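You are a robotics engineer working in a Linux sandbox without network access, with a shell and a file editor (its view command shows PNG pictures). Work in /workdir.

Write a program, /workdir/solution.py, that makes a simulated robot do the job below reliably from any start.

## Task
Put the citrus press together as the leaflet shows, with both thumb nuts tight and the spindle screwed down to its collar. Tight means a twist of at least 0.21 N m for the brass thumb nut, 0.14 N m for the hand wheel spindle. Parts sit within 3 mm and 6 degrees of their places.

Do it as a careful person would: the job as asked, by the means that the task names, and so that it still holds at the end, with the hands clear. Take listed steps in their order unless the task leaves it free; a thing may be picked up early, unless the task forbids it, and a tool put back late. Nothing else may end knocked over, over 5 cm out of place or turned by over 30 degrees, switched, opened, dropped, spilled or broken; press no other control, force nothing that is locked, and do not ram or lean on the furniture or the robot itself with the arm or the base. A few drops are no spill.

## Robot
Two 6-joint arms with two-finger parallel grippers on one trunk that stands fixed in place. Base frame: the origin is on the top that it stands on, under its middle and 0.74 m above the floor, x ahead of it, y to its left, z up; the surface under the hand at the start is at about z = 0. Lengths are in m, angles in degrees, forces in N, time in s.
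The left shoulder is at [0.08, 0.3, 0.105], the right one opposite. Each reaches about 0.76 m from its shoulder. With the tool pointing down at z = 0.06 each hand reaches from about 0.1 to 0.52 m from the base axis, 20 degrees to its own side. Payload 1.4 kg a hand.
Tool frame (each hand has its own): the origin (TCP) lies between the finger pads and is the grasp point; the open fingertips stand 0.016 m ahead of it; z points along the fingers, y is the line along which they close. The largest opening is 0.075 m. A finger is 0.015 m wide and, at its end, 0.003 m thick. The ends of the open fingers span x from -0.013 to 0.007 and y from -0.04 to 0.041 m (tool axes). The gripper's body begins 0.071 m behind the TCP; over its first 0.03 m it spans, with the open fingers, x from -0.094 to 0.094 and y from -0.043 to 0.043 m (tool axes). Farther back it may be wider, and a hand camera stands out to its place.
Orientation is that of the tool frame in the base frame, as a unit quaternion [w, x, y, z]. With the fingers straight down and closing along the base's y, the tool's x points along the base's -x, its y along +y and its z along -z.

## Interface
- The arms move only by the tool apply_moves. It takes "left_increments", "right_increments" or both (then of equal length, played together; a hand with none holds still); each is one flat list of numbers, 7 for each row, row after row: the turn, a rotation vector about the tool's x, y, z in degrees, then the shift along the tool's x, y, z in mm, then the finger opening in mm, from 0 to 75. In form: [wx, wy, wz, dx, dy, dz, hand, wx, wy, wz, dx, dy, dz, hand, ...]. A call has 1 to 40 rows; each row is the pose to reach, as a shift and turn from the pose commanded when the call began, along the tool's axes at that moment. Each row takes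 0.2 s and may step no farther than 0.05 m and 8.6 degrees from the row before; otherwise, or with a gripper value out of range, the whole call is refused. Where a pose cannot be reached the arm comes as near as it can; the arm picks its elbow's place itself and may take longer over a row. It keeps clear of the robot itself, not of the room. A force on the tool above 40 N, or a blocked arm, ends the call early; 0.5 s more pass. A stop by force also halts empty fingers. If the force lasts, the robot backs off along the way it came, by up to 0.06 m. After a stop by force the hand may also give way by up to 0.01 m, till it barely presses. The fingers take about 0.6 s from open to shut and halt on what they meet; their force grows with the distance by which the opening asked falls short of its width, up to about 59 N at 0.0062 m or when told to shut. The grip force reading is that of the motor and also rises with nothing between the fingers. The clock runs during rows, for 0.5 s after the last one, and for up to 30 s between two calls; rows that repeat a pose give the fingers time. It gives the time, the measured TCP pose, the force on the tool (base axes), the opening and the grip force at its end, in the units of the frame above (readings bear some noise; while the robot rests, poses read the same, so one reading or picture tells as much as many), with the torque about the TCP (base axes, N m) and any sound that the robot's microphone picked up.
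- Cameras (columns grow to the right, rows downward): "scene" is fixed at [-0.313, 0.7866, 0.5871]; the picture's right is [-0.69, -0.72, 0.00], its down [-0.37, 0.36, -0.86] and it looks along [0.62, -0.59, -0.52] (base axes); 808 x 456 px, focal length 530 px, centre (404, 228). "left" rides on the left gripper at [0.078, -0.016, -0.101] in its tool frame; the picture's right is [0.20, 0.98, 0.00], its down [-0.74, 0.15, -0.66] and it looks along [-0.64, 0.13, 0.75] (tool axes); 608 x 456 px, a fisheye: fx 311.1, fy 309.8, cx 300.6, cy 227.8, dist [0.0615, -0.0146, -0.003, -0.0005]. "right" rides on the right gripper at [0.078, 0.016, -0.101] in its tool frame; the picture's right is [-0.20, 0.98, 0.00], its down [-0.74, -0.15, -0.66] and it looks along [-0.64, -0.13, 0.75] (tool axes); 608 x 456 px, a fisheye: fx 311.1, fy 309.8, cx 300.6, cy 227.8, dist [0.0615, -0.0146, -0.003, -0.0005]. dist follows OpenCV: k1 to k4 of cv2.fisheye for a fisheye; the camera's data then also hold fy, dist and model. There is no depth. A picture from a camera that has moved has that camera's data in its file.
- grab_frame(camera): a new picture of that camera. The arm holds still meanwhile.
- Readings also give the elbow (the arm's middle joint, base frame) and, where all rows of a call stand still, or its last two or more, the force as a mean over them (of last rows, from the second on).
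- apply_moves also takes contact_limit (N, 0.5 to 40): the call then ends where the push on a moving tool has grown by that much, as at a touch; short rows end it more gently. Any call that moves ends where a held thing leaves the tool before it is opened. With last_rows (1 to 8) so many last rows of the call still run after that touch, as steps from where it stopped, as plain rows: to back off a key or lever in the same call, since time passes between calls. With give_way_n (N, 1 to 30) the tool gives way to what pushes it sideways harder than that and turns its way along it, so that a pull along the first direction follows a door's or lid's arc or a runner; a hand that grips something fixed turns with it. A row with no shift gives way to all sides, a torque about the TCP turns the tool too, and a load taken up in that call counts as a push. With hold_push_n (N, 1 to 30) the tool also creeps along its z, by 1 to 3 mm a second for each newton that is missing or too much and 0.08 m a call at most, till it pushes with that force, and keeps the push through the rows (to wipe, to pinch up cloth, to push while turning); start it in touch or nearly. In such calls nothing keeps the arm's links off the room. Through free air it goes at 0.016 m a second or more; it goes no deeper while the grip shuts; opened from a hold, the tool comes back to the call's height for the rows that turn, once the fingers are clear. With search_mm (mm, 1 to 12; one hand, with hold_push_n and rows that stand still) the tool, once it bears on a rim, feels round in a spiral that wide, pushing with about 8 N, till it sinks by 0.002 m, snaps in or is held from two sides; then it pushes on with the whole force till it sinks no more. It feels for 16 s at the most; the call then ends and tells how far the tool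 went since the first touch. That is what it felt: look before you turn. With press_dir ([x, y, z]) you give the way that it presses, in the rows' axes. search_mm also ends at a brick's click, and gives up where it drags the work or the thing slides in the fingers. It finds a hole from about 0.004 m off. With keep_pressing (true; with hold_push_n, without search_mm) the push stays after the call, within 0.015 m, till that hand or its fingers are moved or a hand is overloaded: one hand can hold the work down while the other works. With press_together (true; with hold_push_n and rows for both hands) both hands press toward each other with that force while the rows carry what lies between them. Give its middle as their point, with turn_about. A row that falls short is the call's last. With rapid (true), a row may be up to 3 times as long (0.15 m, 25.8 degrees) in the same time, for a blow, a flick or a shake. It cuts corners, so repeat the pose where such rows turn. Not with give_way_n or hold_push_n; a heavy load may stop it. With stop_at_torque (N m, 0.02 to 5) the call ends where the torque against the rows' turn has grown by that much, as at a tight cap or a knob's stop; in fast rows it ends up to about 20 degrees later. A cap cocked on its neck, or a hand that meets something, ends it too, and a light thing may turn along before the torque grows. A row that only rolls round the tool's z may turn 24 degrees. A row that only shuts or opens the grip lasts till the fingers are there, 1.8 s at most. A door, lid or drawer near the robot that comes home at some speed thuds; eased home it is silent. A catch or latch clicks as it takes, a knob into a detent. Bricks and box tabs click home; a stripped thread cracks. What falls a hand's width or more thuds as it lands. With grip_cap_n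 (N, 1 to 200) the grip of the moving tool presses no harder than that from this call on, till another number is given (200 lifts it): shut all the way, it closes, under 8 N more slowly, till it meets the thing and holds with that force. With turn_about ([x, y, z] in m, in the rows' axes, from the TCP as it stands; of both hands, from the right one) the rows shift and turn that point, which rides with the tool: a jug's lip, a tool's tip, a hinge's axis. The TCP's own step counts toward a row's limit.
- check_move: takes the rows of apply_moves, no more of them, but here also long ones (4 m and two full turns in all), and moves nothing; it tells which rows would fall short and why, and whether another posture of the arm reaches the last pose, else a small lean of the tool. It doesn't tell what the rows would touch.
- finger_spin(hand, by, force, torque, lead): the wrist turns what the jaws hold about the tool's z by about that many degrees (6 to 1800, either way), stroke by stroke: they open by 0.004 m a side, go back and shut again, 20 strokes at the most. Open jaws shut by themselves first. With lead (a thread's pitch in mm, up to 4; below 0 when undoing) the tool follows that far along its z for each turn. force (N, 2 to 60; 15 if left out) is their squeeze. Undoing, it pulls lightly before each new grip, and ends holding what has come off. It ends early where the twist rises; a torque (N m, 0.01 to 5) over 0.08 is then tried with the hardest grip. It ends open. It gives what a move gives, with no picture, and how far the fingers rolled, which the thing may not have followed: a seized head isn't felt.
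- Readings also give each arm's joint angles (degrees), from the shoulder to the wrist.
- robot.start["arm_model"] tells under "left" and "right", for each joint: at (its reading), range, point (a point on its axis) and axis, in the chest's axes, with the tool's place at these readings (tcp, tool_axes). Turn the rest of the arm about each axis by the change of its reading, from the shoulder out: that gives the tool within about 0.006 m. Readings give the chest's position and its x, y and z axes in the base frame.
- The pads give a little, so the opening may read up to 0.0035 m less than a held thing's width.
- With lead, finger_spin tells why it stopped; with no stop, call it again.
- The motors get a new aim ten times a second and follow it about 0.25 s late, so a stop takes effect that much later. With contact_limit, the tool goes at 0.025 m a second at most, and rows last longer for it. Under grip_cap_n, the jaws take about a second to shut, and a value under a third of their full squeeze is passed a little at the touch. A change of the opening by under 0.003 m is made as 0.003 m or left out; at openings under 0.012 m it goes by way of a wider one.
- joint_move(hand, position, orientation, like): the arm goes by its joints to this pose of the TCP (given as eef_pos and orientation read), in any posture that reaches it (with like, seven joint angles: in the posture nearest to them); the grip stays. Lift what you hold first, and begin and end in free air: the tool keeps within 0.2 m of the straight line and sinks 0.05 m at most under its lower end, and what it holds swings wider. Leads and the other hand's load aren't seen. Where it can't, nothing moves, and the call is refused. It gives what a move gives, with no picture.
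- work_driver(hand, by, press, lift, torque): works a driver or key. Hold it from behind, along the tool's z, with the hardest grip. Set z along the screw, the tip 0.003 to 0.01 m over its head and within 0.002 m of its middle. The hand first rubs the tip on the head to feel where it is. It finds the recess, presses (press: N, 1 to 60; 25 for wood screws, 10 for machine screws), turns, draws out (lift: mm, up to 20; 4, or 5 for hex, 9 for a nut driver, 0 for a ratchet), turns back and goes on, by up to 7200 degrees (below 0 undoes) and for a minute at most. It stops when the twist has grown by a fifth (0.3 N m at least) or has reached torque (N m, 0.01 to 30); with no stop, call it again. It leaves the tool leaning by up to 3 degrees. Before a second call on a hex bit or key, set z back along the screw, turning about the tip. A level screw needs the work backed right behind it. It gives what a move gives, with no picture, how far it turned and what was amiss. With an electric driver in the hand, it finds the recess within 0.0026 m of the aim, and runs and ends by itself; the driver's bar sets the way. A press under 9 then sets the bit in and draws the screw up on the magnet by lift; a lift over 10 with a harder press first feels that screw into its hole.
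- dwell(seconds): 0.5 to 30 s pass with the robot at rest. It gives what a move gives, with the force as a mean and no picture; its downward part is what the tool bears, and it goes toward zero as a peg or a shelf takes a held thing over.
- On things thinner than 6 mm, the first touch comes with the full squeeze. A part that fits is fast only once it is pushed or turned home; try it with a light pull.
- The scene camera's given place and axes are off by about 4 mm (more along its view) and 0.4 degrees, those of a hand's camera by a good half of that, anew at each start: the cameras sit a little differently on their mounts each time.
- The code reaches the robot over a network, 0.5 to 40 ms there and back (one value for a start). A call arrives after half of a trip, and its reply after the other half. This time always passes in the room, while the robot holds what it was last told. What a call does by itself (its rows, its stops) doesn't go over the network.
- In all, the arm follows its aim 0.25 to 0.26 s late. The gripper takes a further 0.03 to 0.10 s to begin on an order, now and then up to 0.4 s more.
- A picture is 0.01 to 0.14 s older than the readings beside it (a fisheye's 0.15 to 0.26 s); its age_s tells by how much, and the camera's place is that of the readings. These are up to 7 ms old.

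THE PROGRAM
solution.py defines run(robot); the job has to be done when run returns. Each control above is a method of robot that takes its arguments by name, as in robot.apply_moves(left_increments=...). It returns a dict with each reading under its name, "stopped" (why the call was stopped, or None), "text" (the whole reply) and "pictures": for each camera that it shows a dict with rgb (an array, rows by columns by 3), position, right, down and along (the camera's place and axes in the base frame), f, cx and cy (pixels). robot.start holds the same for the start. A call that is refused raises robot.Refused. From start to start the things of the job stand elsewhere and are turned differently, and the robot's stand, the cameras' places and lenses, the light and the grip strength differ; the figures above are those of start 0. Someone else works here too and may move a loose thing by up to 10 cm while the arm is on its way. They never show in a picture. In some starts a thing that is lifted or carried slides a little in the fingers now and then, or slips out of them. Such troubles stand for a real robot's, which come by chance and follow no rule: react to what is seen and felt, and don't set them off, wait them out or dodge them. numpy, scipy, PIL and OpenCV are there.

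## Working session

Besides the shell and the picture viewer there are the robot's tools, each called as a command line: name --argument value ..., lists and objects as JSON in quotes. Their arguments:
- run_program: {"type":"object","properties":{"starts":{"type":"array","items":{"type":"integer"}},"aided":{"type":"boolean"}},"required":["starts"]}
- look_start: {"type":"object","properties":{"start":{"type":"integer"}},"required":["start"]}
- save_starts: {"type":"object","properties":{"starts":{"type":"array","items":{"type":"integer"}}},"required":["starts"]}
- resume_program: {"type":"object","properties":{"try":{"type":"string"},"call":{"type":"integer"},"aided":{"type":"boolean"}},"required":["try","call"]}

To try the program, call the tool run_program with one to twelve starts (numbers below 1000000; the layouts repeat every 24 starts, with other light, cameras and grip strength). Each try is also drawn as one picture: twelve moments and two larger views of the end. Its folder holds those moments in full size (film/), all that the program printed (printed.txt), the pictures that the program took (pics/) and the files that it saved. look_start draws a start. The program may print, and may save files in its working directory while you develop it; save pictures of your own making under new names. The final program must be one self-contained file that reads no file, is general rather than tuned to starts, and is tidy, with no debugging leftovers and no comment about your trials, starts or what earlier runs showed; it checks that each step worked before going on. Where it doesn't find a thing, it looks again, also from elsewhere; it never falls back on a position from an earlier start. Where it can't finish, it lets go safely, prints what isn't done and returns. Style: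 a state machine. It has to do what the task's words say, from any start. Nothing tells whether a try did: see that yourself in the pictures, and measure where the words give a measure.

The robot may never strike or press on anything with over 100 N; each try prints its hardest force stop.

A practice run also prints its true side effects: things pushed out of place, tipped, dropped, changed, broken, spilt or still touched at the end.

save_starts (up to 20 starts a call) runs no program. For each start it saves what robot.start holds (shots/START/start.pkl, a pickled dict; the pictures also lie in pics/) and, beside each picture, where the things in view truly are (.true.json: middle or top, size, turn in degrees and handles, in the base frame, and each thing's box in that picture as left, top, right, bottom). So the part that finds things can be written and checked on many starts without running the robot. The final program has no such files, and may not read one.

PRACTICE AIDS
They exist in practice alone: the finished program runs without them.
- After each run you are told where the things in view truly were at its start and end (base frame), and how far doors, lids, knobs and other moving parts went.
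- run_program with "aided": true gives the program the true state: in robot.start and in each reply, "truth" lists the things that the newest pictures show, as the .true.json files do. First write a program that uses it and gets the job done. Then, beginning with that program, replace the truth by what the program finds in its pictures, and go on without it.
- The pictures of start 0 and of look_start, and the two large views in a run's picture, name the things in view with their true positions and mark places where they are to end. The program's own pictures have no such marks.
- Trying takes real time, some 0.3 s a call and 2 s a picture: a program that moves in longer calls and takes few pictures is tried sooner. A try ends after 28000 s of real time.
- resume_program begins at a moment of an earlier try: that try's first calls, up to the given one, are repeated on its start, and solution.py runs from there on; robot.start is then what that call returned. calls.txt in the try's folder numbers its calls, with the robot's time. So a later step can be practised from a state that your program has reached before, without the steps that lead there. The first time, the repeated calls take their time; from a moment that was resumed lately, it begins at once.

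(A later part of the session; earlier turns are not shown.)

```bash
cd /workdir && cat src/60_planner.py src/70_rig.py
```

```text
# ---------------------------------------------------------------------------------------------
# Planning: clearance, routes, grasps and viewpoints
# ---------------------------------------------------------------------------------------------
ROOMY = 30.0  # more clearance than this is no better
# On its way a hand keeps clear of the height of what has not been found yet, or may have been moved.
TALLEST, SLEEVE_TOPS, CRUISE = 265.0, 100.0, 48.0
LIFT = 72.0  # a part is lifted and lowered straight by this much
SWING_ROOM = 12.0  # the fingers open this much wider to swing back round a threaded part
JOINT_COST = np.array([1.3, 1.3, 1.3, 0.8, 0.7, 0.6])
HIGH = np.array([0, -40, 93, 69, 0, 0], float)  # drawn in, above everything on the table


@dataclass(eq=False)
class Place:
    """A pose at which a part is taken or set down, and from how far above it goes straight there."""
    world: np.ndarray
    rise: float = LIFT
    threaded: bool = False


def ball_gaps(centres, radii, other_centres, other_radii):
    squares = (centres ** 2).sum(-1)[..., :, None] + (other_centres ** 2).sum(-1)[..., None, :]
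    squares -= 2 * centres @ np.swapaxes(other_centres, -1, -2)
    return (np.sqrt(np.abs(squares)) - radii[:, None] - other_radii).min((-1, -2))


def gape(width):
    """How wide the fingers open round a part."""
    return min(max(width + 9, 17), OPEN)


def load_balls(thing, pose):
    """Balls along the rims and flanks of a thing that lies at that pose in the tool."""
    points, _ = thing.kind.shape.edges(np.array([500.0, 0, 0]), 11)
    points = points[np.unique(np.round(points / 9), axis=0, return_index=True)[1]]
    return np.c_[carry(pose, points), np.full(len(points), 2)]


class Planner:
    def __init__(self, scene):
        self.scene, self.floor = scene, TALLEST
        self.shunned = []  # arms and tool poses with which something has gone wrong

    def clearance(self, arm, q, opening, load=(), ignore=(), floor=None, alone=False):
        """The least gap (mm) that the arm has in each posture.

        With a floor, the hand has to keep above that height; without, the fingertips and the load
        may go down to the table. With `alone` the other arm is left out.
        """
        reachable, q = np.atleast_1d(arm.leeway(q)) > 0, np.nan_to_num(q)
        centres, radii = arm.balls(q, opening, load)
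        count, fingers = len(load), 2 * len(FINGER_BALLS)
        hand = count + fingers + len(arm.hand_balls)
        gaps = centres[..., 2] - radii - (floor or 0)
        gaps[:, -len(LINK_BALLS[1]):] = ROOMY
        if floor is None:
            gaps[:, :count] = ROOMY
            gaps[:, count:count + fingers] += np.tile(np.clip(FINGER_BALLS[:, 2] + 25, 0, ROOMY), 2)
        to_wall = (self.scene.walls[:, 3] - centres @ self.scene.walls[:, :3].T).min(-1) - radii
        gaps = np.minimum(gaps, np.minimum(to_wall, 6 + 14 * to_wall / SILL))
        things = [thing for thing in self.scene.known() if thing not in ignore and thing.holder is not arm]
        for index, (shape, pose) in enumerate(self.scene.fixtures + [(thing.kind.shape, thing.world()) for thing in things]):
            near = length(centres - carry(pose, [shape.middle])[0]) < shape.size + radii + ROOMY
            if index < len(self.scene.fixtures):
                near[:, -len(LINK_BALLS[1]):] = False
            if near.any():
                gap = shape.gap(carry(inverse(pose), centres[near])) - np.broadcast_to(radii, near.shape)[near]
                gaps[near] = np.minimum(gaps[near], np.where(gap < 45 - radii[near.nonzero()[1]], gap, ROOMY))
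        upper = slice(-len(LINK_BALLS[1]) - 2, None)
        least = np.minimum(gaps.min(1), ball_gaps(centres[:, :hand], radii[:hand], centres[:, upper], radii[upper]))
        least = np.minimum(least, 2 * arm.body_gap(q) - 15)
        if not alone:
            other = self.scene.other(arm)
            other_centres, other_radii = other.balls(np.vstack([other.q, *other.ahead]), OPEN)
            for posture in other_centres:
                least = np.minimum(least, ball_gaps(centres, radii, posture, other_radii) - 18)
        return np.where(reachable, np.minimum(least, ROOMY), -ROOMY)

    def route(self, arm, goal):
        """Postures that lead to the goal on straight joint moves, by a lazily checked road map; or None."""
        load = load_balls(arm.load, arm.load.pose) if arm.load else ()
        ends = np.array([np.clip(arm.q, *(arm.limits + arm.calibration[ZERO, None] + [3, -3]).T), goal])

        def room(q):
            return self.clearance(arm, q, arm.opening, load, floor=self.floor)

        end_room = room(ends)

        def passable(a, b, margin):
            q = np.linspace(a, b, int(np.abs((b - a) * JOINT_COST).max() / 2) + 2)
            from_ends = np.abs((q[:, None] - ends) * JOINT_COST).max(2)
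            return (room(q) >= np.minimum((end_room - 2 + np.maximum(from_ends - 4, 0) / 2).min(1), margin)).all()

        if passable(*ends, 20):
            return [goal]
        high = np.array([HIGH + [end[0], 0, 0, 0, 0, 0] for end in ends])
        nodes = [ends] + [ends + share * (high - ends) for share in (0.25, 0.5, 1)] + [high + [0, -18, 14, 8, 0, 0]]
        nodes += [arm.solve(shift(z=rise) @ arm.tool(ends)) for rise in (40, 90, 150)]
        nodes += [ends - [0, back, 0, 0, 0, 0] for back in (12, 25)]
        for count, margin in ((30, 20), (100, 20), (150, 12)):
            between = RANDOM.uniform(size=(count, 1))
            lifted = RANDOM.uniform(size=(count, 1))
            nodes.append((1 - lifted) * (ends[0] + between * (ends[1] - ends[0])) + lifted * (high[0] + between * (high[1] - high[0]))
                         + RANDOM.normal(size=(count, 6)) * np.sqrt(count) * [1.5, 2, 2, 2, 2, 3])
            stops = np.vstack(nodes)
            stops = np.vstack([ends, stops[2:][room(stops[2:]) > margin - 5]])
            cost = length((stops[:, None] - stops) * JOINT_COST) + 15
            checked = set()
            for _ in range(150):
                distance, before = dijkstra(cost, indices=1, return_predecessors=True)
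                if distance[0] > 5000:
                    break
                path = [0]
                while path[-1] != 1:
                    path.append(before[path[-1]])
                for a, b in zip(path, path[1:]):
                    if (a, b) not in checked and not passable(stops[a], stops[b], margin):
                        cost[a, b] = cost[b, a] = 1e4
                        break
                    checked.add((a, b))
                else:
                    return list(stops[path[1:]])
        return None

    def viewpoint(self, arm, points, distances=(150, 260), avoid=(), elevations=(25, 85), subjects=(), unlike=()):
        """A posture from which the arm's camera sees the points well, across the directions to avoid."""
        scene, middle, count = self.scene, np.mean(points, 0), 1500
        distance = RANDOM.uniform(*distances, count)
        toward = heading(middle - arm.foot[:3, 3]) + RANDOM.uniform(-110, 110, count)
        sight = pointing(toward, 90 - RANDOM.uniform(*elevations, count))
        ahead = turn(Y, RANDOM.uniform(10, 34, count)) @ turn(X, RANDOM.uniform(-18, 18, count))
        tools = sight @ turn(Z, RANDOM.uniform(-40, 40, count)) @ ahead
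        eyes = middle - distance[:, None] * sight[:, :3, Z]
        tools[:, :3, 3] = eyes - tools[:, :3, :3] @ arm.mount[:3, 3]
        q = arm.solve(tools)
        worth = -distance / 150 - length(np.nan_to_num(q - arm.q) * JOINT_COST) / 300
        for direction in avoid:
            worth += 2 * np.minimum(length(np.cross(sight[:, :3, Z], unit(direction))), 0.85)
        if len(unlike):
            worth += length(np.nan_to_num(q[:, None] - unlike)).min(1) / 20
        chosen = np.flatnonzero(arm.leeway(q) > 4)
        chosen = chosen[np.argsort(-worth[chosen])[:250]]
        if len(chosen):
            chosen = chosen[self.clearance(arm, q[chosen], arm.opening, floor=self.floor) > 18][:40]
        screens = [thing for thing in scene.known() if thing not in subjects]
        for index in chosen:
            view = View(arm, scene.other(arm), q=q[index])
            shown = view.lens.covers(view.lens.pixels(carry(inverse(view.camera()), points)))
            hidden = (~shown | scene.hidden(view, points, screens)).mean()
            worth[index] -= 4 * hidden + 10 * (hidden > 0.7)
        chosen = chosen[worth[chosen] > -8]
        return q[chosen[worth[chosen].argmax()]] if len(chosen) else None

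    def sight_lines(self, view, points):
        """How well a view shows each of some points on the table."""
        camera = view.camera()
        worth = sight_worth(view.lens, camera, points)
        shown = worth > 0
        worth[shown] *= ~self.scene.hidden(view, points[shown], self.scene.known())
        return worth

    def vantage(self, arm, points, wanted):
        """The posture that shows the most of the wanted points on the table."""
        q = RANDOM.uniform((-125, -55, 25, 10, -75, -112), (125, 50, 135, 85, 75, 112), (6000, 6))
        q = q[(arm.leeway(q) > 4) & (arm.tool(q)[:, Z, 3] > self.floor + 30)][:2500]
        q = q[self.clearance(arm, q, arm.opening, floor=self.floor) > 20][:250]
        if not len(q):
            return None
        some = RANDOM.choice(len(points), 250, p=wanted / wanted.sum())
        cameras = arm.tool(q) @ arm.mount
        worth = sight_worth(arm.lens, cameras, points[some])
        shown, inside = worth > 0, carry(inverse(cameras), points[some])
        for shape, pose in hand_shapes(inverse(arm.mount), arm.opening):
            worth[shown] *= ~shape.hides(np.linalg.inv(pose)[:3, 3], carry(np.linalg.inv(pose), inside[shown]))
        effort = 1 + length((q - arm.q) * JOINT_COST) / 500
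        best = np.argsort(-worth.sum(1) / effort)[:10]
        gains = np.array([self.sight_lines(View(arm, self.scene.other(arm), q=q[i]), points) @ wanted for i in best])
        return q[best[(gains / effort[best]).argmax()]]

    # --- taking and placing ---

    def ease(self, arm, tools, rise, opening, thing):
        """How easily the arm can work at each tool pose, and straight above it; below zero if it cannot."""
        heights = np.linspace(0, rise, int(rise / 35) + 2)
        q = arm.solve(shift(z=heights[:, None]) @ tools)
        leeway = arm.leeway(q).min(0)
        room, reachable = np.zeros(len(tools)), leeway > 1
        if reachable.any():
            gaps = self.clearance(arm, q[:, reachable].reshape(-1, 6), opening, ignore=[thing], alone=True)
            room[reachable] = gaps.reshape(len(heights), -1).min(0)
        ease = 10 + 14 * np.tanh(room / 12) + 7 * np.tanh(leeway / 6)
        for shunned in (tool for owner, tool in self.shunned if owner is arm):
            alike = (tools[:, :3, :3] * shunned[:3, :3]).sum((1, 2)) > 1 + 2 * np.cos(np.radians(22))
            ease[alike & (length(tools[:, :3, 3] - shunned[:3, 3]) < 60)] *= 0.65
        return np.where(reachable & (room > 1.5), ease, -1)

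    def widest(self, arm, tool, rise, thing, width):
        """The widest opening that is of use round a part, as far as there is room for it."""
        q = arm.solve(shift(z=np.linspace(0, rise, 4)) @ tool)
        for opening in np.minimum(width + np.array([20, 14]), OPEN):
            if self.clearance(arm, q, opening, ignore=[thing]).min() >= min(self.clearance(arm, q, gape(width), ignore=[thing]).min(), 6):
                return max(opening, gape(width))
        return gape(width)

    def lane(self, arm, tool, opening, thing=None, hold=None, alone=True):
        """Tool poses on a straight way from a tight place to a roomier one; None if there is none."""
        load = load_balls(thing, inverse(hold)) if thing else ()
        ways = np.vstack([pointing(np.arange(0, 360, 15), tilt)[:, :3, Z] for tilt in (90, 125)] + [(0, 0, 1)])
        ways = np.vstack([ways, tool[:3, X], -tool[:3, X], -tool[:3, Z]])
        ways = ways[ways[:, Z] > -0.3]

        def room(tools):
            return self.clearance(arm, arm.solve(tools), opening, load, [thing], self.floor, alone)

        first = room(tool[None])[0]
        least, best, most = np.full(len(ways), ROOMY), [], first
        for distance in np.arange(12, 290, 12):
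            if most > 19 or not len(ways):
                break
            tools = pose_of(np.eye(3), distance * ways) @ tool
            gaps = room(tools)
            least = np.minimum(least, gaps)
            keep = least > min(first - 1.5, 4)
            choice = np.argmax(np.where(least >= least.max() - 3, np.minimum(gaps, 20) + least / 10, -ROOMY))
            if keep[choice] and gaps[choice] > min(most + 1, 19):
                best, most = [tools[choice]], gaps[choice]
            ways, least = ways[keep], least[keep]
        return best if most > 11 else None

    def options(self, arm, thing, world, rise, holds):
        """For each hold the tool poses (by the part's turns) that have the part at `world`, and their ease."""
        tools = world @ thing.kind.turns() @ np.array([hold.tool for hold in holds])[:, None]
        ease = np.full(tools.shape[:2], -1.0)
        for width in {hold.width for hold in holds}:
            some = [hold.width == width for hold in holds]
            ease[some] = self.ease(arm, tools[some].reshape(-1, 4, 4), rise, gape(width), thing).reshape(sum(some), -1)
        slant = np.degrees(np.arcsin(np.abs(tools[..., Z, Y])))
        return tools, np.where(ease > 0, ease - slant / 2, ease)

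    def swings(self, arm, thing, seat, rise, holds):
        """As `options`, but with how many degrees the hand can swing the part clockwise from each pose."""
        holds = [Hold(hold.tool, hold.width + SWING_ROOM, 0) for hold in holds]
        tools, ease = self.options(arm, thing, seat, rise, holds)
        free = (ease > 0) & (self.options(arm, thing, shift(z=6) @ seat, 0, holds)[1] > 21)
        runs = np.cumprod([np.roll(free, steps, 1) for steps in range(22)], 0).sum(0)
        return tools, 7.5 * (runs - 1)

    def placings(self, arm, thing, goal, holds):
        """The options at a goal; on a thread, the easier the farther the hand can swing."""
        if not goal.threaded:
            return self.options(arm, thing, goal.world, goal.rise, holds)
        tools, spans = self.swings(arm, thing, goal.world, goal.rise, holds)
        return tools, np.where(spans > 20, 14 + np.minimum(spans, 100) / 7 + spans / 200, -1)

    def accesses(self, arm, thing, hold, tools, ease, rise):
        """Those of the tool poses for a hold that have a lane, the easiest first: each index with its lane."""
        for index in np.argsort(-ease)[:6]:
            if ease[index] > 0:
                lane = self.lane(arm, shift(z=rise) @ tools[index], gape(hold.width), thing, hold.tool)
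                if lane is not None:
                    yield index, lane

    def transfer(self, thing, start, goal):
        """The best arm and hold to take a thing from one place to another, with their worth; or None."""
        holds, choices = thing.kind.holds, []
        for arm in self.scene.arms:
            taking = self.options(arm, thing, start.world, start.rise, holds)
            able = np.flatnonzero(taking[1].max(1) > 0)
            if len(able):
                for i, tools, ease in zip(able, *self.placings(arm, thing, goal, [holds[i] for i in able])):
                    worth = min(taking[1][i].max(), ease.max()) + 0.3 * ease.max() - holds[i].drawback
                    if ease.max() > 0:
                        choices.append((worth, arm, holds[i], (taking[0][i], taking[1][i], start.rise), (tools, ease, goal.rise)))
        for worth, arm, hold, *ends in sorted(choices, key=lambda choice: -choice[0])[:10]:
            if all(any(self.accesses(arm, thing, hold, *end)) for end in ends):
                return worth, arm, hold
        return None

    def spots(self, thing):
        """Free places where a thing can be set down."""
        kind, (board,) = thing.kind, self.scene.all(BOARD)
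        others = [other for other in self.scene.known() if other is not thing]
        solids = self.scene.fixtures + [(other.kind.shape, other.world()) for other in others]
        points = load_balls(thing, shift())[:, :3]
        for _ in range(300):
            spot = shift(RANDOM.uniform(100, 520), RANDOM.uniform(-400, 400)) @ turn(Z, RANDOM.uniform(0, 360))
            spot = spot @ kind.rests[0]
            if min(shape.gap(carry(inverse(pose) @ spot, points)).min() for shape, pose in solids) > 22:
                yield Place(spot)
        if kind in PERCHES and board.pose is not None:
            yield from map(Place, board.world() @ PERCHES[kind] @ turn(Z, np.arange(25, 160, 13) if kind.period else [0]))

    def stopover(self, thing, start, goal):
        """The best spot by way of which a thing gets to its goal in two transfers, with its worth; or None."""
        found = []
        for spot in self.spots(thing):
            if len(found) >= 5 and max(option[0] for option in found) > 29 - len(found):
                break
            second = self.transfer(thing, spot, goal)
            first = second and self.transfer(thing, start, spot)
            if first:
                found.append((min(first[0], second[0]), spot))
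        return max(found, key=lambda option: option[0], default=None)

    def best_swing(self, thing, goal):
        """The arm, hold and turn from which a threaded part is turned best, and by how much; or None."""
        holds, choices = thing.kind.holds, []
        for arm in self.scene.arms:
            for hold, tools, spans in zip(holds, *self.swings(arm, thing, goal.world, goal.rise, holds)):
                choices.append((spans.max() - 12 * hold.drawback, arm, hold, tools, spans))
        for _, arm, hold, tools, spans in sorted(choices, key=lambda choice: -choice[0])[:8]:
            if spans.max() > 20 and any(self.accesses(arm, thing, hold, tools, spans - spans.max() + 20, goal.rise)):
                return arm, hold, tools, spans
        return None


# ---------------------------------------------------------------------------------------------
# Moving and looking
# ---------------------------------------------------------------------------------------------
MAX_ROWS = 40


def row_lengths(tools):
    """The steps between tool poses, as shares of the longest row that is used."""
    steps = twist_of(inverse(tools[:-1]) @ tools[1:])
    return np.maximum(length(steps[:, :3]) / 7.5, length(steps[:, 3:]) / 42)


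def easing(count):
    """Shares of a way for about so many rows, with a gentle end."""
    shares = np.arange(1, count + 1) / count
    return np.r_[shares[:-1], 1 - 0.4 / count, 1 - 0.12 / count, 1] if count > 1 else shares


class Rig:
    def __init__(self, robot, scene, planner):
        self.robot, self.scene, self.planner = robot, scene, planner

    def play(self, arm, aims, grip=None, **options):
        """Send rows of joint aims (as the robot reckons them), with one opening for all or one for each.

        Returns why they were cut short, if they were.
        """
        grips = np.broadcast_to(arm.grip if grip is None else np.clip(grip, 0, OPEN), len(aims))
        aims = np.vstack([arm.aim, aims])
        pieces = np.ceil(row_lengths(arm.drawn_tool(aims)) / 1.11).clip(1).astype(int)
        aims = np.vstack([np.linspace(a, b, count + 1)[1:] for a, b, count in zip(aims, aims[1:], pieces)])
        grips, arm.grip = np.repeat(grips, pieces), float(grips[-1])
        for first in range(0, len(aims), MAX_ROWS):
            batch = aims[first:first + MAX_ROWS]
            rows = twist_of(inverse(arm.drawn_tool(arm.aim)) @ arm.drawn_tool(batch))
            rows = np.c_[rows, grips[first:first + MAX_ROWS]]
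            try:
                reply = self.robot.apply_moves(**{arm.name + '_increments': rows.round(4).ravel().tolist()}, **options)
            except self.robot.Refused as refusal:
                raise Setback(f'the move was refused ({refusal})') from None
            for each in self.scene.arms:
                each.take(reply)
            self.scene.moved(arm, arm.read)
            short = next((f'{key}: {reply[key]}' for key in reply if 'out of reach' in key), None)
            if reply['stopped'] or short:
                # A stop sets the aim to the reading; before a row that is out of reach, the aim stays at the last one.
                passed = np.vstack([arm.aim, batch])
                misses = np.abs(passed - arm.read).max(1)
                arm.aim = arm.read.copy() if reply['stopped'] or misses.min() > 1.3 else passed[misses.argmin()]
                return reply['stopped'] or short
            arm.aim = batch[-1]
        return None

    def must_play(self, arm, aims, grip=None, **options):
        cut = self.play(arm, aims, grip, **options)
        if cut:
            raise Setback(f'the {arm.name} arm was stopped ({cut})')

    def follow(self, arm, stops, grip=None):
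        """Go through postures on straight joint moves, easing in and out of each."""
        aims, here = [], arm.aim
        for stop in stops:
            line = np.linspace(here, arm.reading_for(stop) + arm.leads.mean(0), 60)
            steps = np.maximum(row_lengths(arm.drawn_tool(line)), np.abs(line[1] - line[0]).max() / 9) + 1e-6
            covered = np.r_[0, np.cumsum(steps)]
            count = int(np.ceil(covered[-1] + 1.2))
            speeds = np.minimum(1, 0.4 * np.minimum(np.arange(count) + 1, count - np.arange(count)))
            shares = np.interp(np.cumsum(speeds) / speeds.sum() * covered[-1], covered, np.linspace(0, 1, len(line)))
            aims.append(here + shares[:, None] * (line[-1] - here))
            here = line[-1]
        self.must_play(arm, np.vstack(aims + [here]), grip)

    def travel(self, arm, goal, grip=None):
        """Take an arm to a posture, if there is a free way. Returns whether there is."""
        stops = self.planner.route(arm, goal)
        if stops:
            self.follow(arm, stops, grip)
        return bool(stops)

    def rise(self, arm):
        """Lift a hand straight up out of whatever is round it, tilting it no more than it must."""
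        tool, stops = arm.tool(), []
        out = turn(Z, heading(tool[:3, 3] - arm.foot[:3, 3]))
        tools = out @ turn(Y, -np.arange(0.0, 50)) @ inverse(out) @ tool
        for height in np.arange(tool[Z, 3] + 25, TALLEST + 65, 25):
            tools[:, :3, 3] = [*tool[:2, 3], height]
            q = arm.solve(tools)
            stops.append(q[np.argmax(arm.leeway(q) > 2)])
        self.must_play(arm, arm.reading_for(np.array(stops)))
        self.follow(arm, [HIGH + [arm.q[0], 0, 0, 0, 0, 0]])

    def park(self, arm):
        """Draw an arm in, high up and turned a little outward."""
        parked = HIGH + [35 * arm.side, 0, 0, 0, 0, 0]
        if np.abs(arm.q - parked).max() > 8 and not self.travel(arm, parked):
            print(f'The {arm.name} arm finds no free way to draw in.')

    def slide(self, arm, tools, pace=10.0, **manner):
        """Move the tool on straight lines through poses, by `pace` mm a row; the manner is that of `lead`."""
        path = [arm.tool()]
        for index, tool in enumerate(tools):
            start, way = path[-1], twist_of(inverse(path[-1]) @ tool)
            count = int(np.ceil(max(length(way[3:]) / pace, length(way[:3]) / min(0.7 * pace, 7), 0.1)))
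            shares = easing(count) if index == len(tools) - 1 else np.arange(1, count + 1) / count
            path += list(start @ twisted(shares[:, None] * way))
        return self.lead(arm, np.array(path[1:]), **manner)

    def lead(self, arm, tools, push=None, grip=None, relax=True, **options):
        """Go through tool poses, one a row, with each joint aimed ahead by its friction.

        A new opening is taken up before the move. With a push (N, downward) the tool is taken to
        touch something; without, the joints' leads are corrected by how well they arrive.
        """
        q = arm.solve(tools)
        if (arm.leeway(q) < -1.5).any():
            raise Setback(f'the {arm.name} arm cannot reach there')
        reads, middle = np.vstack([arm.read, arm.reading_for(q)]), arm.leads.mean(0)
        reached, ways = arm.read, [np.zeros(6)]
        for read in reads[1:]:
            moving = np.abs(read - reached) > 0.035
            ways.append(np.where(moving, np.sign(read - reached), ways[-1]))
            reached = np.where(moving, read, reached)
        aims = reads[1:] + middle + np.array(ways[1:]) * (arm.leads[1] - middle)
        aims = np.vstack([aims, aims[-1], reads[-1] + middle if relax else aims[-1]])
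        if push:
            aims += push * arm.yielding(q[-1]) * np.minimum(np.arange(1, len(aims) + 1) / 3, 1)[:, None]
        if grip is not None:
            aims = np.vstack([np.tile(arm.read + middle, (3, 1)), aims])
            grip = np.r_[arm.grip, np.full(len(aims) - 1, grip)]
        cut = self.play(arm, np.clip(aims, *(arm.limits + [-1.5, 1.5]).T), grip, **options)
        if push is None and not cut:
            change = np.clip(0.7 * (reads[-1] - arm.read), -0.3, 0.3) * np.abs(ways[-1])
            arm.leads += change * (0.6 + 0.4 * ways[-1] * [[-1], [1]])
            middle, half = arm.leads.mean(0), np.clip((arm.leads[1] - arm.leads[0]) / 2, 0.4 * FRICTION, 1.8 * FRICTION)
            arm.leads = np.clip(middle, -2.5, 2.5) + half * [[-1], [1]]
        return cut

    def glide(self, arm, tools, pace=14.0, **manner):
        """Slide, where nothing should stop the arm."""
        cut = self.slide(arm, tools, pace, **manner) if len(tools) else None
        if cut:
            raise Setback(f'the {arm.name} arm was stopped ({cut})')

    def settle(self, arm, tool, points, tolerance):
        """Nudge the tool till some points (in its axes) are where that pose has them, above all sideways.

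        Returns by how much they still miss.
        """
        for nudges in range(6):
            miss = length((carry(arm.tool(), points) - carry(tool, points)) * [1, 1, 0.4]).max()
            if miss < tolerance * (1 + 0.15 * nudges) or nudges == 5:
                return miss
            self.glide(arm, [tool], 5)

    def shut(self, arm, force):
        self.must_play(arm, [arm.aim] * 3, 0, grip_cap_n=force)

    def open(self, arm, opening):
        """Take the strain off the arm, then open the fingers."""
        if self.play(arm, [arm.read + arm.leads.mean(0)] * 4, [arm.grip, arm.grip, opening, opening]):
            self.play(arm, [arm.aim] * 3, opening)

    def look(self, arm):
        picture = self.robot.grab_frame(camera=arm.name)['pictures'][arm.name]
        return View(arm, self.scene.other(arm), picture['rgb'])
```

```bash
cd /workdir && cat src/80_lookout.py src/90_job.py
```

```text
class Lookout:
    """Finds things on the table, with both hands' cameras."""

    def __init__(self, scene, planner, rig):
        self.scene, self.planner, self.rig = scene, planner, rig
        xy = np.stack(np.meshgrid(np.arange(-190, 800, 35), np.arange(-700, 740, 35)), -1).reshape(-1, 2)
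        self.points = np.c_[xy, np.full(len(xy), 12.0)]
        self.begin()

    def begin(self, near=None):
        """Start a new search with no pictures, above all round a place."""
        self.views, self.near = [], near

    def wanted(self):
        """How much a further picture of each point of the table is wanted."""
        scene, points = self.scene, self.points
        reach = np.min([length(points - arm.foot[:3, 3]) for arm in scene.arms], 0)
        wanted = np.clip((720 - reach) / 120, 0, 1) * scene.free(points[:, :2])
        if self.near is None:
            wanted *= 0.25 + np.exp(-(length((points - [320, 50, 0]) * [1, 0.65, 0]) / 350) ** 2)
        else:
            wanted *= 0.03 + np.exp(-(length((points - self.near)[:, :2]) / 130) ** 2)
        return wanted * np.exp(-sum(self.planner.sight_lines(view, points) for view in self.views) / 0.6)

    def sweep(self, arms, count):
        """Take so many pictures with each arm."""
        for arm in arms:
            self.rig.park(self.scene.other(arm))
            wanted = self.wanted()
            for _ in range(count):
                q = self.planner.vantage(arm, self.points, wanted)
                if q is not None and self.visit(arm, q):
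                    wanted *= np.exp(-self.planner.sight_lines(self.views[-1], self.points) / 0.6)

    def visit(self, arm, q):
        arrived = self.rig.travel(arm, q, OPEN)
        if arrived:
            self.views.append(self.rig.look(arm))
        return arrived

    def study_base(self, arms, count):
        """Calibrate the arms by pictures of the base, from postures unlike those so far."""
        base = self.scene.base
        for arm in arms:
            self.rig.park(self.scene.other(arm))
            for _ in range(count):
                points = carry(base.world(), [(x, y, z) for x in (-80, 80) for y, z in ((-55, 16), (55, 16), (0, 130))])
                so_far = np.array([view.read for view in self.views if view.arm is arm] or [arm.read])
                q = self.planner.viewpoint(arm, points, (270, 430), elevations=(30, 80), subjects=[base], unlike=so_far)
                if q is not None and self.visit(arm, q):
                    self.scene.calibrate(self.views[-1:])

    def missing(self):
        return [thing for thing in self.scene.things if thing.pose is None]

    def recognise(self):
        """Look for the missing things in the pictures so far."""
        scene = self.scene
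        overhead = Overhead(scene, self.views)
        board, = scene.all(BOARD)
        for thing in self.missing():
            if thing.kind is SLEEVE and board.pose is not None:
                pegs = [peg for peg in board.world() @ PEGS if all(
                    length(other.world()[:3, 3] - peg[:3, 3]) > 20 for other in scene.known() if other.kind is SLEEVE)]
                if scene.try_out(thing, [(0.2, peg, [1, 1, 0.02, 2, 2, 0.5]) for peg in pegs], self.views):
                    continue
            scene.detect(thing, overhead)


# ---------------------------------------------------------------------------------------------
# The job
# ---------------------------------------------------------------------------------------------
GRIP_FORCE = 45
PAD_FRICTION = 1.0
ENTRY = 7.0  # a part is lined up this far above where it has to find its way in
SETBACKS = 8  # so many things may go wrong in one step


@dataclass(eq=False)
class Errand:
    """One arm taking one part from its place to its seat or, if a spot is given, to that spot."""
    thing: Thing
    arm: Arm
    hold: Hold
    start: Place = None
    spot: Place = None
    turned: np.ndarray = None  # the turn about its own z with which the part is taken or set down
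    span: float = 0.0  # how far the hand can swing it clockwise from there
    width: float = 0.0  # the opening with which it is held
    clear: float = 0.0  # the height to which it has to be lifted straight to be free
    watched: bool = False  # the other hand's camera looks on
    attempts: int = 0


class Job:
    """Each state is a method that returns the next state, or None at the end."""

    def __init__(self, robot):
        self.scene = Scene(robot.start)
        self.planner = Planner(self.scene)
        self.rig = Rig(robot, self.scene, self.planner)
        self.lookout = Lookout(self.scene, self.planner, self.rig)
        self.steps, self.errand, self.shunned, self.setbacks = list(STEPS), None, [], 0

    def run(self, state):
        while state:
            try:
                state = self.enter(state)
            except Setback as setback:
                print(f'{state.__name__}: {setback}')
                self.setbacks += 1
                state = self.recover if self.setbacks < SETBACKS else self.give_up if state != self.give_up else None

    def enter(self, state):
        return state()

    # --- getting to know the table ---

    def get_up(self):
        for arm in self.scene.arms:
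            self.rig.rise(arm)
        return self.find_base

    def find_base(self):
        scene, lookout = self.scene, self.lookout
        for _ in range(4):
            known = len(lookout.views)
            lookout.sweep(scene.arms, 4)
            if scene.base.pose is not None:
                scene.calibrate(lookout.views[known:])
            elif not scene.detect_base(lookout.views):
                continue
            if scene.detect_wall(Overhead(scene, lookout.views)):
                self.planner.floor = SLEEVE_TOPS
                lookout.study_base(scene.arms[::-1], 3)
                return self.find_parts
        raise Setback('the base or the leaflet is not to be seen')

    def find_parts(self):
        scene, lookout = self.scene, self.lookout
        for _ in range(4):
            lookout.sweep(scene.arms, 3)
            lookout.recognise()
            if not lookout.missing():
                break
        self.planner.floor = CRUISE
        return self.choose

    def search(self):
        """Look for the part that is needed next, from new places each time."""
        scene, lookout = self.scene, self.lookout
        arms = sorted(scene.arms, key=lambda arm: length(arm.tool()[:3, 3] - lookout.near))
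        for attempt in range(6):
            lookout.sweep([arms[attempt % 2]], 3)
            lookout.recognise()
            if not lookout.missing() or attempt and self.candidates():
                return self.choose
        raise Setback(f'the {self.steps[0].kind.name} is not to be found')

    def candidates(self):
        """The parts that could be used for the next step."""
        return [thing for thing in self.scene.known() if thing.kind is self.steps[0].kind and not thing.fitted]

    def lose(self, thing):
        print(f'The {thing.name} is not where it was.')
        self.lookout.begin(thing.world()[:3, 3])
        thing.pose = thing.holder = self.errand = None
        return self.search

    # --- taking a part ---

    def seat(self):
        step = self.steps[0]
        return Place(self.scene.base.world() @ step.seat, step.narrows[0] + ENTRY - step.seat[Z, 3], step.twist > 0)

    def goal(self):
        return self.errand.spot or self.seat()

    def place_of(self, thing):
        """Where a thing is; one that is in the press comes out the way it went in."""
        world, seat = thing.world(), self.seat()
        return Place(world, max(seat.rise - (world - seat.world)[Z, 3], 10) if thing.holder else LIFT)

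    def choose(self):
        """Plan the next errand."""
        self.errand = None
        if not self.steps:
            return self.finish
        planner, seat, things = self.planner, self.seat(), self.candidates()
        things = [thing for thing in things if thing.holder] or things
        if not things:
            self.lookout.begin(seat.world[:3, 3])
            return self.search
        if seat.threaded and things[0].holder:
            self.errand = Errand(things[0], None, None)
            return self.take_up
        plans = [(planner.transfer(thing, self.place_of(thing), seat, self.shunned), thing, None) for thing in things]
        worth = max((plan[0] for plan, *_ in plans if plan), default=0)
        if worth < 22:
            for thing in things:
                stopover = planner.stopover(thing, self.place_of(thing), seat)
                plan = stopover and planner.transfer(thing, self.place_of(thing), stopover[1], self.shunned)
                if plan:
                    plans.append(((stopover[0] - 4, *plan[1:]), thing, stopover[1]))
        plans = [plan for plan in plans if plan[0]]
        if not plans:
            raise Setback(f'no way is found to take the {things[0].name} to its place')
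        (_, arm, hold), thing, spot = max(plans, key=lambda plan: plan[0][0])
        self.errand = Errand(thing, arm, hold, self.place_of(thing), spot)
        return self.reach

    def approach(self, hold, tools, ease, rise):
        """Take the hand to above the easiest of the tool poses. Returns its index."""
        errand, rig = self.errand, self.rig
        arm, thing = errand.arm, errand.thing
        access = self.planner.access(arm, thing, hold, tools, ease, rise)
        if not access:
            raise Setback(f'the hand has no room for the {thing.name}')
        index, lane = access
        way = lane + [shift(z=rise) @ tools[index]]
        rig.park(self.scene.other(arm))
        rig.travel(arm, arm.solve(way[0]), None if arm.load else gape(hold.width))
        rig.glide(arm, way[1:])
        errand.turned = thing.kind.turns()[index]
        return index

    def observe(self, arm, thing, spread, frame=None):
        """Take a picture to find a thing that may have shifted, and measure the rest. Returns as `refit`."""
        scene, view = self.scene, self.rig.look(arm)
        found = scene.refit(view, thing, spread, frame)
        scene.measure(view, [other for other in scene.known() if other is not thing])
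        return found

    def reach(self):
        """Put the open fingers round the part, and see that it is still there."""
        errand, rig = self.errand, self.rig
        arm, thing, rise = errand.arm, errand.thing, errand.start.rise
        (tools,), (ease,) = self.planner.options(arm, thing, thing.world(), rise, [errand.hold])
        self.approach(errand.hold, tools, ease, rise)
        turnable = bool(thing.kind.period) or thing.world()[Z, Z] < 0.99
        for height in (rise, 0):
            if self.observe(arm, thing, [0, 0, 6 * turnable, 8, 8, 0]) is False:
                rig.glide(arm, [shift(z=rise - height) @ arm.tool()])
                return self.lose(thing)
            tool = thing.world() @ errand.turned @ errand.hold.tool
            if height:
                rig.settle(arm, shift(z=rise) @ tool, [(0, 0, 0)], 2.5)
                rig.glide(arm, [tool])
        rig.settle(arm, tool, [(0, 0, 10)], 1.2)
        return self.grasp

    def grasp(self):
        errand, rig, scene = self.errand, self.rig, self.scene
        arm, thing, hold = errand.arm, errand.thing, errand.hold
        rig.shut(arm, GRIP_FORCE)
        dbg('  gripped', thing.name, round(arm.opening, 1), 'of', hold.width, arm.squeeze)
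        if not max(hold.width - 5, 1) < arm.opening < hold.width + 3:
            raise Setback(f'the fingers have not closed on the {thing.name} as they should')
        tool, world = arm.tool(), thing.world()
        aside = carry(inverse(tool) @ world @ errand.turned, [hold.tool[:3, 3]])[0, Y]
        scene.put(thing, tool @ shift(y=-aside) @ inverse(tool) @ world, arm, [1.5, 2, 1.5, 1, 0.4, 1], tool @ shift(z=9))
        arm.load, errand.width, errand.clear = thing, arm.opening, world[Z, 3] + errand.start.rise
        rig.glide(arm, [shift(z=rise) @ tool for rise in (errand.start.rise / 3, errand.start.rise)], 8)
        self.see_load()
        return self.deliver

    def holding(self):
        """Whether the part is still in the hand; if so, it is measured there."""
        errand = self.errand
        arm, thing = errand.arm, errand.thing
        if arm.opening < max(errand.width - 8, 1):
            return False
        return self.observe(arm, thing, [1.5, 9, 1.5, 4, 0.4, 4], arm.tool() @ shift(z=9)) is not False

    def see_load(self):
        if not self.holding():
            raise Setback(f'the {self.errand.thing.name} is not in the hand')

    # --- setting it down ---

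    def present_hold(self):
        return Hold(inverse(self.errand.thing.pose), self.errand.hold.width, 0)

    def tool_for(self, height):
        """The tool pose that has the part so high above its goal."""
        errand = self.errand
        return shift(z=height) @ self.goal().world @ errand.turned @ inverse(errand.thing.pose)

    def height(self):
        """How far the part is above its goal."""
        return (self.errand.thing.world() - self.goal().world)[Z, 3]

    def key_points(self):
        """The points of the part, in its own axes, that must be in line."""
        return [(POST, 0, 0), (-POST, 0, 0)] if self.errand.thing.kind.period else [(0, 0, 0)]

    def deliver(self):
        errand, goal, hold = self.errand, self.goal(), self.present_hold()
        errand.clear = 0
        (tools,), (ease,) = self.planner.placings(errand.arm, errand.thing, goal, [hold])
        index = self.approach(hold, tools, ease, goal.rise)
        errand.clear = goal.world[Z, 3] + goal.rise
        if goal.threaded:
            errand.span = self.planner.swings(errand.arm, errand.thing, goal.world, goal.rise, [hold])[1][0, index]
        return self.line_up

    def watch(self, points):
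        """Have the free hand's camera look at some points, across the line of sight of the working one's."""
        arm, subjects = self.errand.arm, [self.errand.thing, self.scene.base]
        watcher = self.scene.other(arm)
        sight = np.mean(points, 0) - (arm.tool() @ arm.mount)[:3, 3]
        for distances in ((130, 230), (230, 400)):
            q = self.planner.viewpoint(watcher, points, distances, [sight], (5, 55), subjects)
            if q is not None and self.lookout.go(watcher, q):
                return True
        return False

    def line_up(self):
        """Bring the part right over its way in, as seen by both hands' cameras."""
        errand, rig, scene = self.errand, self.rig, self.scene
        arm, thing = errand.arm, errand.thing
        rise, play = self.goal().rise, 5 if errand.spot else self.steps[0].play
        if play < 2.5 and not errand.watched:
            errand.watched = self.watch(np.vstack([carry(thing.world(), self.key_points()) + [0, 0, z] for z in (-12, 0, 12)]))
        tolerance = max(0.7, 0.35 * play)
        for rounds in range(3):
            self.see_load()
            if errand.watched:
                self.observe(scene.other(arm), thing, [0.5, 3, 0.5, 2, 0.3, 2], arm.tool() @ shift(z=9))
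            points = carry(thing.pose, self.key_points())
            miss = length((carry(arm.tool(), points) - carry(self.tool_for(rise), points)) * [1, 1, 0.3]).max()
            dbg('  miss', round(miss, 2), 'sd', np.sqrt(np.diag(scene.doubt(thing, (0, 0, 0), scene.base))).round(2))
            rig.settle(arm, self.tool_for(rise), points, tolerance)
            if miss < tolerance + 0.8 + 0.5 * rounds:
                break
        return self.lower

    def sink(self, height):
        """Lower the part to a height above its goal, jiggling it under a light push if it catches."""
        errand, rig = self.errand, self.rig
        arm, thing = errand.arm, errand.thing
        for radius in (0, 1.2, 2.2, 3.2):
            if radius:
                share = np.linspace(0, 1, 21)[1:]
                around, size = 5 * np.pi * share, radius * np.minimum(1, 3 * np.minimum(share, 1 - share))
                centre = shift(*thing.world()[:3, 3])
                swing = turn(Z, 0.6 * size * np.sin(around * 0.6) * bool(thing.kind.period))
                sway = shift(size * np.cos(around), size * np.sin(around)) @ centre @ swing @ inverse(centre)
                rig.glide(arm, sway @ self.tool_for(self.height()), 3, push=2 + radius / 2)
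            if not radius or self.height() > height + 2:
                rig.glide(arm, [self.tool_for(height)], 3 if self.height() - height < 30 else 8, push=1)
            dbg('  sink', height, 'radius', radius, '->', round(self.height(), 2), (thing.world() - self.goal().world)[:2, 3])
            if self.height() < height + 2:
                return
        raise Setback(f'the {thing.name} does not go down')

    def lower(self):
        """Lower the part through each of its narrows, and then onto its seat or its thread."""
        errand, step = self.errand, self.steps[0]
        if not errand.spot:
            for narrow in step.narrows:
                if narrow - step.seat[Z, 3] > 9:
                    self.sink(narrow - step.seat[Z, 3] - 5)
            if step.twist:
                return self.start_thread
        if errand.spot or step.play > 2.5:  # it is not centred by its seat
            if self.height() > 12:
                self.rig.glide(errand.arm, [self.tool_for(5)], 6, push=0)
            self.see_load()
            self.rig.settle(errand.arm, self.tool_for(min(self.height(), 6)), carry(errand.thing.pose, [(0, 0, 0)]), 1)
        self.sink(0)
        return self.release

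    def release(self):
        errand, rig, scene = self.errand, self.rig, self.scene
        arm, thing, goal = errand.arm, errand.thing, self.goal()
        world = shift(z=self.height() * goal.threaded) @ goal.world @ errand.turned
        rig.open(arm, gape(errand.hold.width))
        arm.load = None
        if errand.spot:
            scene.put(thing, world, None, [0.02, 0.02, 2, 2, 2, 0.5])
        else:
            scene.put(thing, world, scene.base, [0.7, 0.7, 0.2 * bool(thing.kind.period), 0.7, 0.7, 0.7])
            scene.loosen(scene.base, [0, 0, 0.05, 0.15, 0.15, 0])
        self.withdraw(arm, thing)
        return self.choose if errand.spot else self.check

    def withdraw(self, arm, thing):
        """Take the open hand straight up off a part, and on to where it has room."""
        tool = arm.tool()
        top = carry(thing.world(), [thing.kind.shape.middle])[0, Z] + thing.kind.shape.middle[Z]
        for rise in np.arange(max(18, top + 22 - tool[Z, 3]), 0, -6):
            lifted = shift(z=rise) @ tool
            lane = self.planner.lane(arm, lifted, arm.opening) if arm.leeway(arm.solve(lifted)) > 0 else None
            if lane is not None:
                self.rig.glide(arm, [lifted] + lane, 12)
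                return
        self.rig.glide(arm, [tool @ shift(z=-40)], 10)

    # --- threads ---

    def swing(self, start, end, lift=0.0, pace=8.0, **manner):
        """Swing the hand round the thread, between two angles clockwise of where its strokes begin."""
        errand, pitch = self.errand, self.steps[0].pitch
        shares = easing(int(np.ceil(abs(end - start) / pace)))
        heights = self.height() - pitch * shares * max(end - start, 0) / 360
        heights = np.maximum(heights, 0) + lift * np.minimum(1, 5 * np.minimum(shares, 1 - shares))
        poses = shift(z=heights) @ self.seat().world @ errand.turned @ turn(Z, -start - shares * (end - start))
        return self.rig.lead(errand.arm, poses @ (inverse(errand.thing.pose) if errand.arm.load else errand.hold.tool), **manner)

    def start_thread(self):
        """Push the part onto its thread and give it a first turn."""
        errand = self.errand
        for _ in range(4):
            height = self.height()
            self.rig.glide(errand.arm, [self.tool_for(height - 1)], 3, push=3)
            dbg('  push', round(self.height(), 2))
            if self.height() > height - 1.5:
                break
        cut = self.swing(0, errand.span, pace=5, push=3)
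        if cut:
            raise Setback(f'the {errand.thing.name} does not turn ({cut})')
        dbg('  started', errand.span, round(self.height(), 2))
        return self.release

    def take_up(self):
        """Put the hand that can swing farthest round a part that sits on its thread."""
        errand, seat = self.errand, self.seat()
        plan = self.planner.best_swing(errand.thing, seat, self.shunned)
        if not plan:
            raise Setback(f'no hand can turn the {errand.thing.name}')
        errand.arm, errand.hold, tools, spans = plan
        rise = self.height() + 20
        index = self.approach(errand.hold, tools, spans - spans.max() + 20, min(rise, seat.rise))
        errand.span = spans[index]
        dbg('  swing', errand.arm.name, 'tilt %.0f' % angle_between(errand.hold.tool[:3, 2], -np.eye(3)[2]), errand.span)
        self.see_thread()
        tool = shift(z=self.height()) @ self.seat().world @ errand.turned @ errand.hold.tool
        self.rig.glide(errand.arm, [tool], 6)
        return self.screw

    def see_thread(self):
        errand = self.errand
        if self.observe(errand.arm, errand.thing, [1, 1, 0, 1, 1, 6]) is False:
            raise Setback(f'the {errand.thing.name} is not on its thread')

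    def stroke(self, force, span, push=0.0):
        """Shut the fingers, swing clockwise, open them and swing back."""
        errand, step = self.errand, self.steps[0]
        arm, thing = errand.arm, errand.thing
        cut = self.swing(0, span, push=push, grip=0, grip_cap_n=force)
        L = self.rig.robot.last
        dbg('  stroke %.1f' % self.height(), 'open %.1f' % arm.opening, arm.squeeze, L[arm.name + '_ft_torque'][2], cut or '')
        if cut or abs(arm.opening - errand.hold.width) > 6:
            raise Setback(f'the fingers have lost the {thing.name}')
        thing.pose = shift(z=-min(step.pitch * span / 360, max(self.height(), 0))) @ thing.pose
        cut = self.swing(span, 0, lift=3, grip=gape(errand.hold.width + SWING_ROOM))
        if cut:
            raise Setback(f'the {arm.name} arm was stopped ({cut})')

    def screw(self):
        """Run the part down, with a grip so light that the pads slip on it once it is tight."""
        errand, step = self.errand, self.steps[0]
        force = max(2000 * step.twist / PAD_FRICTION / errand.hold.width, 8)
        advance, stalls, push = step.pitch * errand.span / 360, 0, 2
        while stalls < 3:
            height = self.height()
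            count = int(np.ceil((max(height, 0) + 0.3) / advance))
            for _ in range(min(count, 5)):
                self.stroke(max(force, 15 * bool(push)) if count > 5 else force, errand.span, push)
            self.see_thread()
            dbg('  height %.2f' % self.height(), 'of', height - min(count, 5) * advance, tr(errand.thing.name))
            if count <= 5 and self.height() < 1:
                return self.tighten
            push = 0 if height - self.height() > 0.5 * min(count, 5) * advance else 4
            stalls = stalls + 1 if push else 0
        raise Setback(f'the {errand.thing.name} does not go down its thread')

    def tighten(self):
        errand = self.errand
        errand.thing.fitted = True
        self.withdraw(errand.arm, errand.thing)
        return self.check

    # --- checking and putting right ---

    def check(self):
        """See that the part sits as it should; if it does not, the step is done again."""
        errand, scene, step = self.errand, self.scene, self.steps[0]
        thing, spread = errand.thing, [6, 6, 1 * bool(step.kind.period), 4, 4, 6]
        found = [self.observe(arm, thing, spread) for arm in (scene.arms if errand.watched else [errand.arm])]
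        if not any(found):
            points = carry(thing.world(), load_balls(thing, shift())[::3, :3])
            q = self.planner.viewpoint(errand.arm, points, (150, 300), elevations=(15, 70), subjects=[thing])
            if q is None or not self.lookout.go(errand.arm, q) or not self.observe(errand.arm, thing, spread):
                thing.dropped, thing.fitted = True, False
                return self.lose(thing)
        off = carry(inverse(step.seat) @ thing.pose, [step.kind.shape.middle])[0] - step.kind.shape.middle
        tilt = angle_between(thing.pose[:3, Z], np.eye(3)[Z])
        dbg('  sits', off, 'tilt %.1f' % tilt, found, tr(thing.name, 0.03))
        if step.twist and not thing.fitted:
            return self.choose
        thing.fitted = length(off) < 2.7 and tilt < 5
        if not thing.fitted:
            raise Setback(f'the {thing.name} sits {length(off):.1f} mm and {tilt:.0f} degrees off')
        self.steps.pop(0)
        self.shunned, self.setbacks = [], 0
        return self.choose

    def recover(self):
        """After a setback: get the hand free, and see what has become of the part."""
        errand, rig = self.errand, self.rig
        if not self.scene.wall_found:
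            return self.find_base
        if not errand or not errand.arm:
            return self.choose
        arm, thing = errand.arm, errand.thing
        if arm.load:
            if not self.holding():
                arm.load, thing.dropped = None, True
                self.scene.put(thing, thing.world(), None, np.zeros(6))
                rig.open(arm, gape(errand.hold.width))
                self.withdraw(arm, thing)
                return self.lose(thing)
            errand.attempts += 1
            rig.glide(arm, [shift(z=max(errand.clear - thing.world()[Z, 3], 0)) @ arm.tool()], 8)
            errand.watched = False
            return self.deliver if errand.attempts < 3 else self.set_aside
        self.shunned.append((arm, errand.hold))
        self.errand = None
        rig.open(arm, max(arm.opening, gape(errand.hold.width)))
        if length(arm.tool()[:3, 3] - thing.world()[:3, 3]) < thing.kind.shape.size + 60:
            self.withdraw(arm, thing)
        return self.choose

    def set_aside(self):
        """Pick a spot on the table for a part that the hand cannot fit as it holds it."""
        errand, hold = self.errand, self.present_hold()
        self.shunned.append((errand.arm, errand.hold))
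        for spot in self.planner.spots(errand.thing):
            if self.planner.placings(errand.arm, errand.thing, spot, [hold])[1].max() > 20:
                errand.spot, errand.attempts = spot, 0
                return self.deliver
        raise Setback(f'there is no spot to set the {errand.thing.name} down')

    def finish(self):
        for arm in self.scene.arms:
            self.rig.park(arm)
        print('The press is put together.')

    def give_up(self):
        """Say what is not done, set down what is in the hand, and draw the arms in."""
        print('Not done:', ', '.join(step.kind.name for step in self.steps))
        if self.errand and self.errand.arm and self.errand.arm.load:
            state = self.set_aside
            while state != self.choose:
                state = state()
        for arm in self.scene.arms:
            self.rig.park(arm)


def run(robot):
    job = Job(robot)
    job.run(job.get_up)
```

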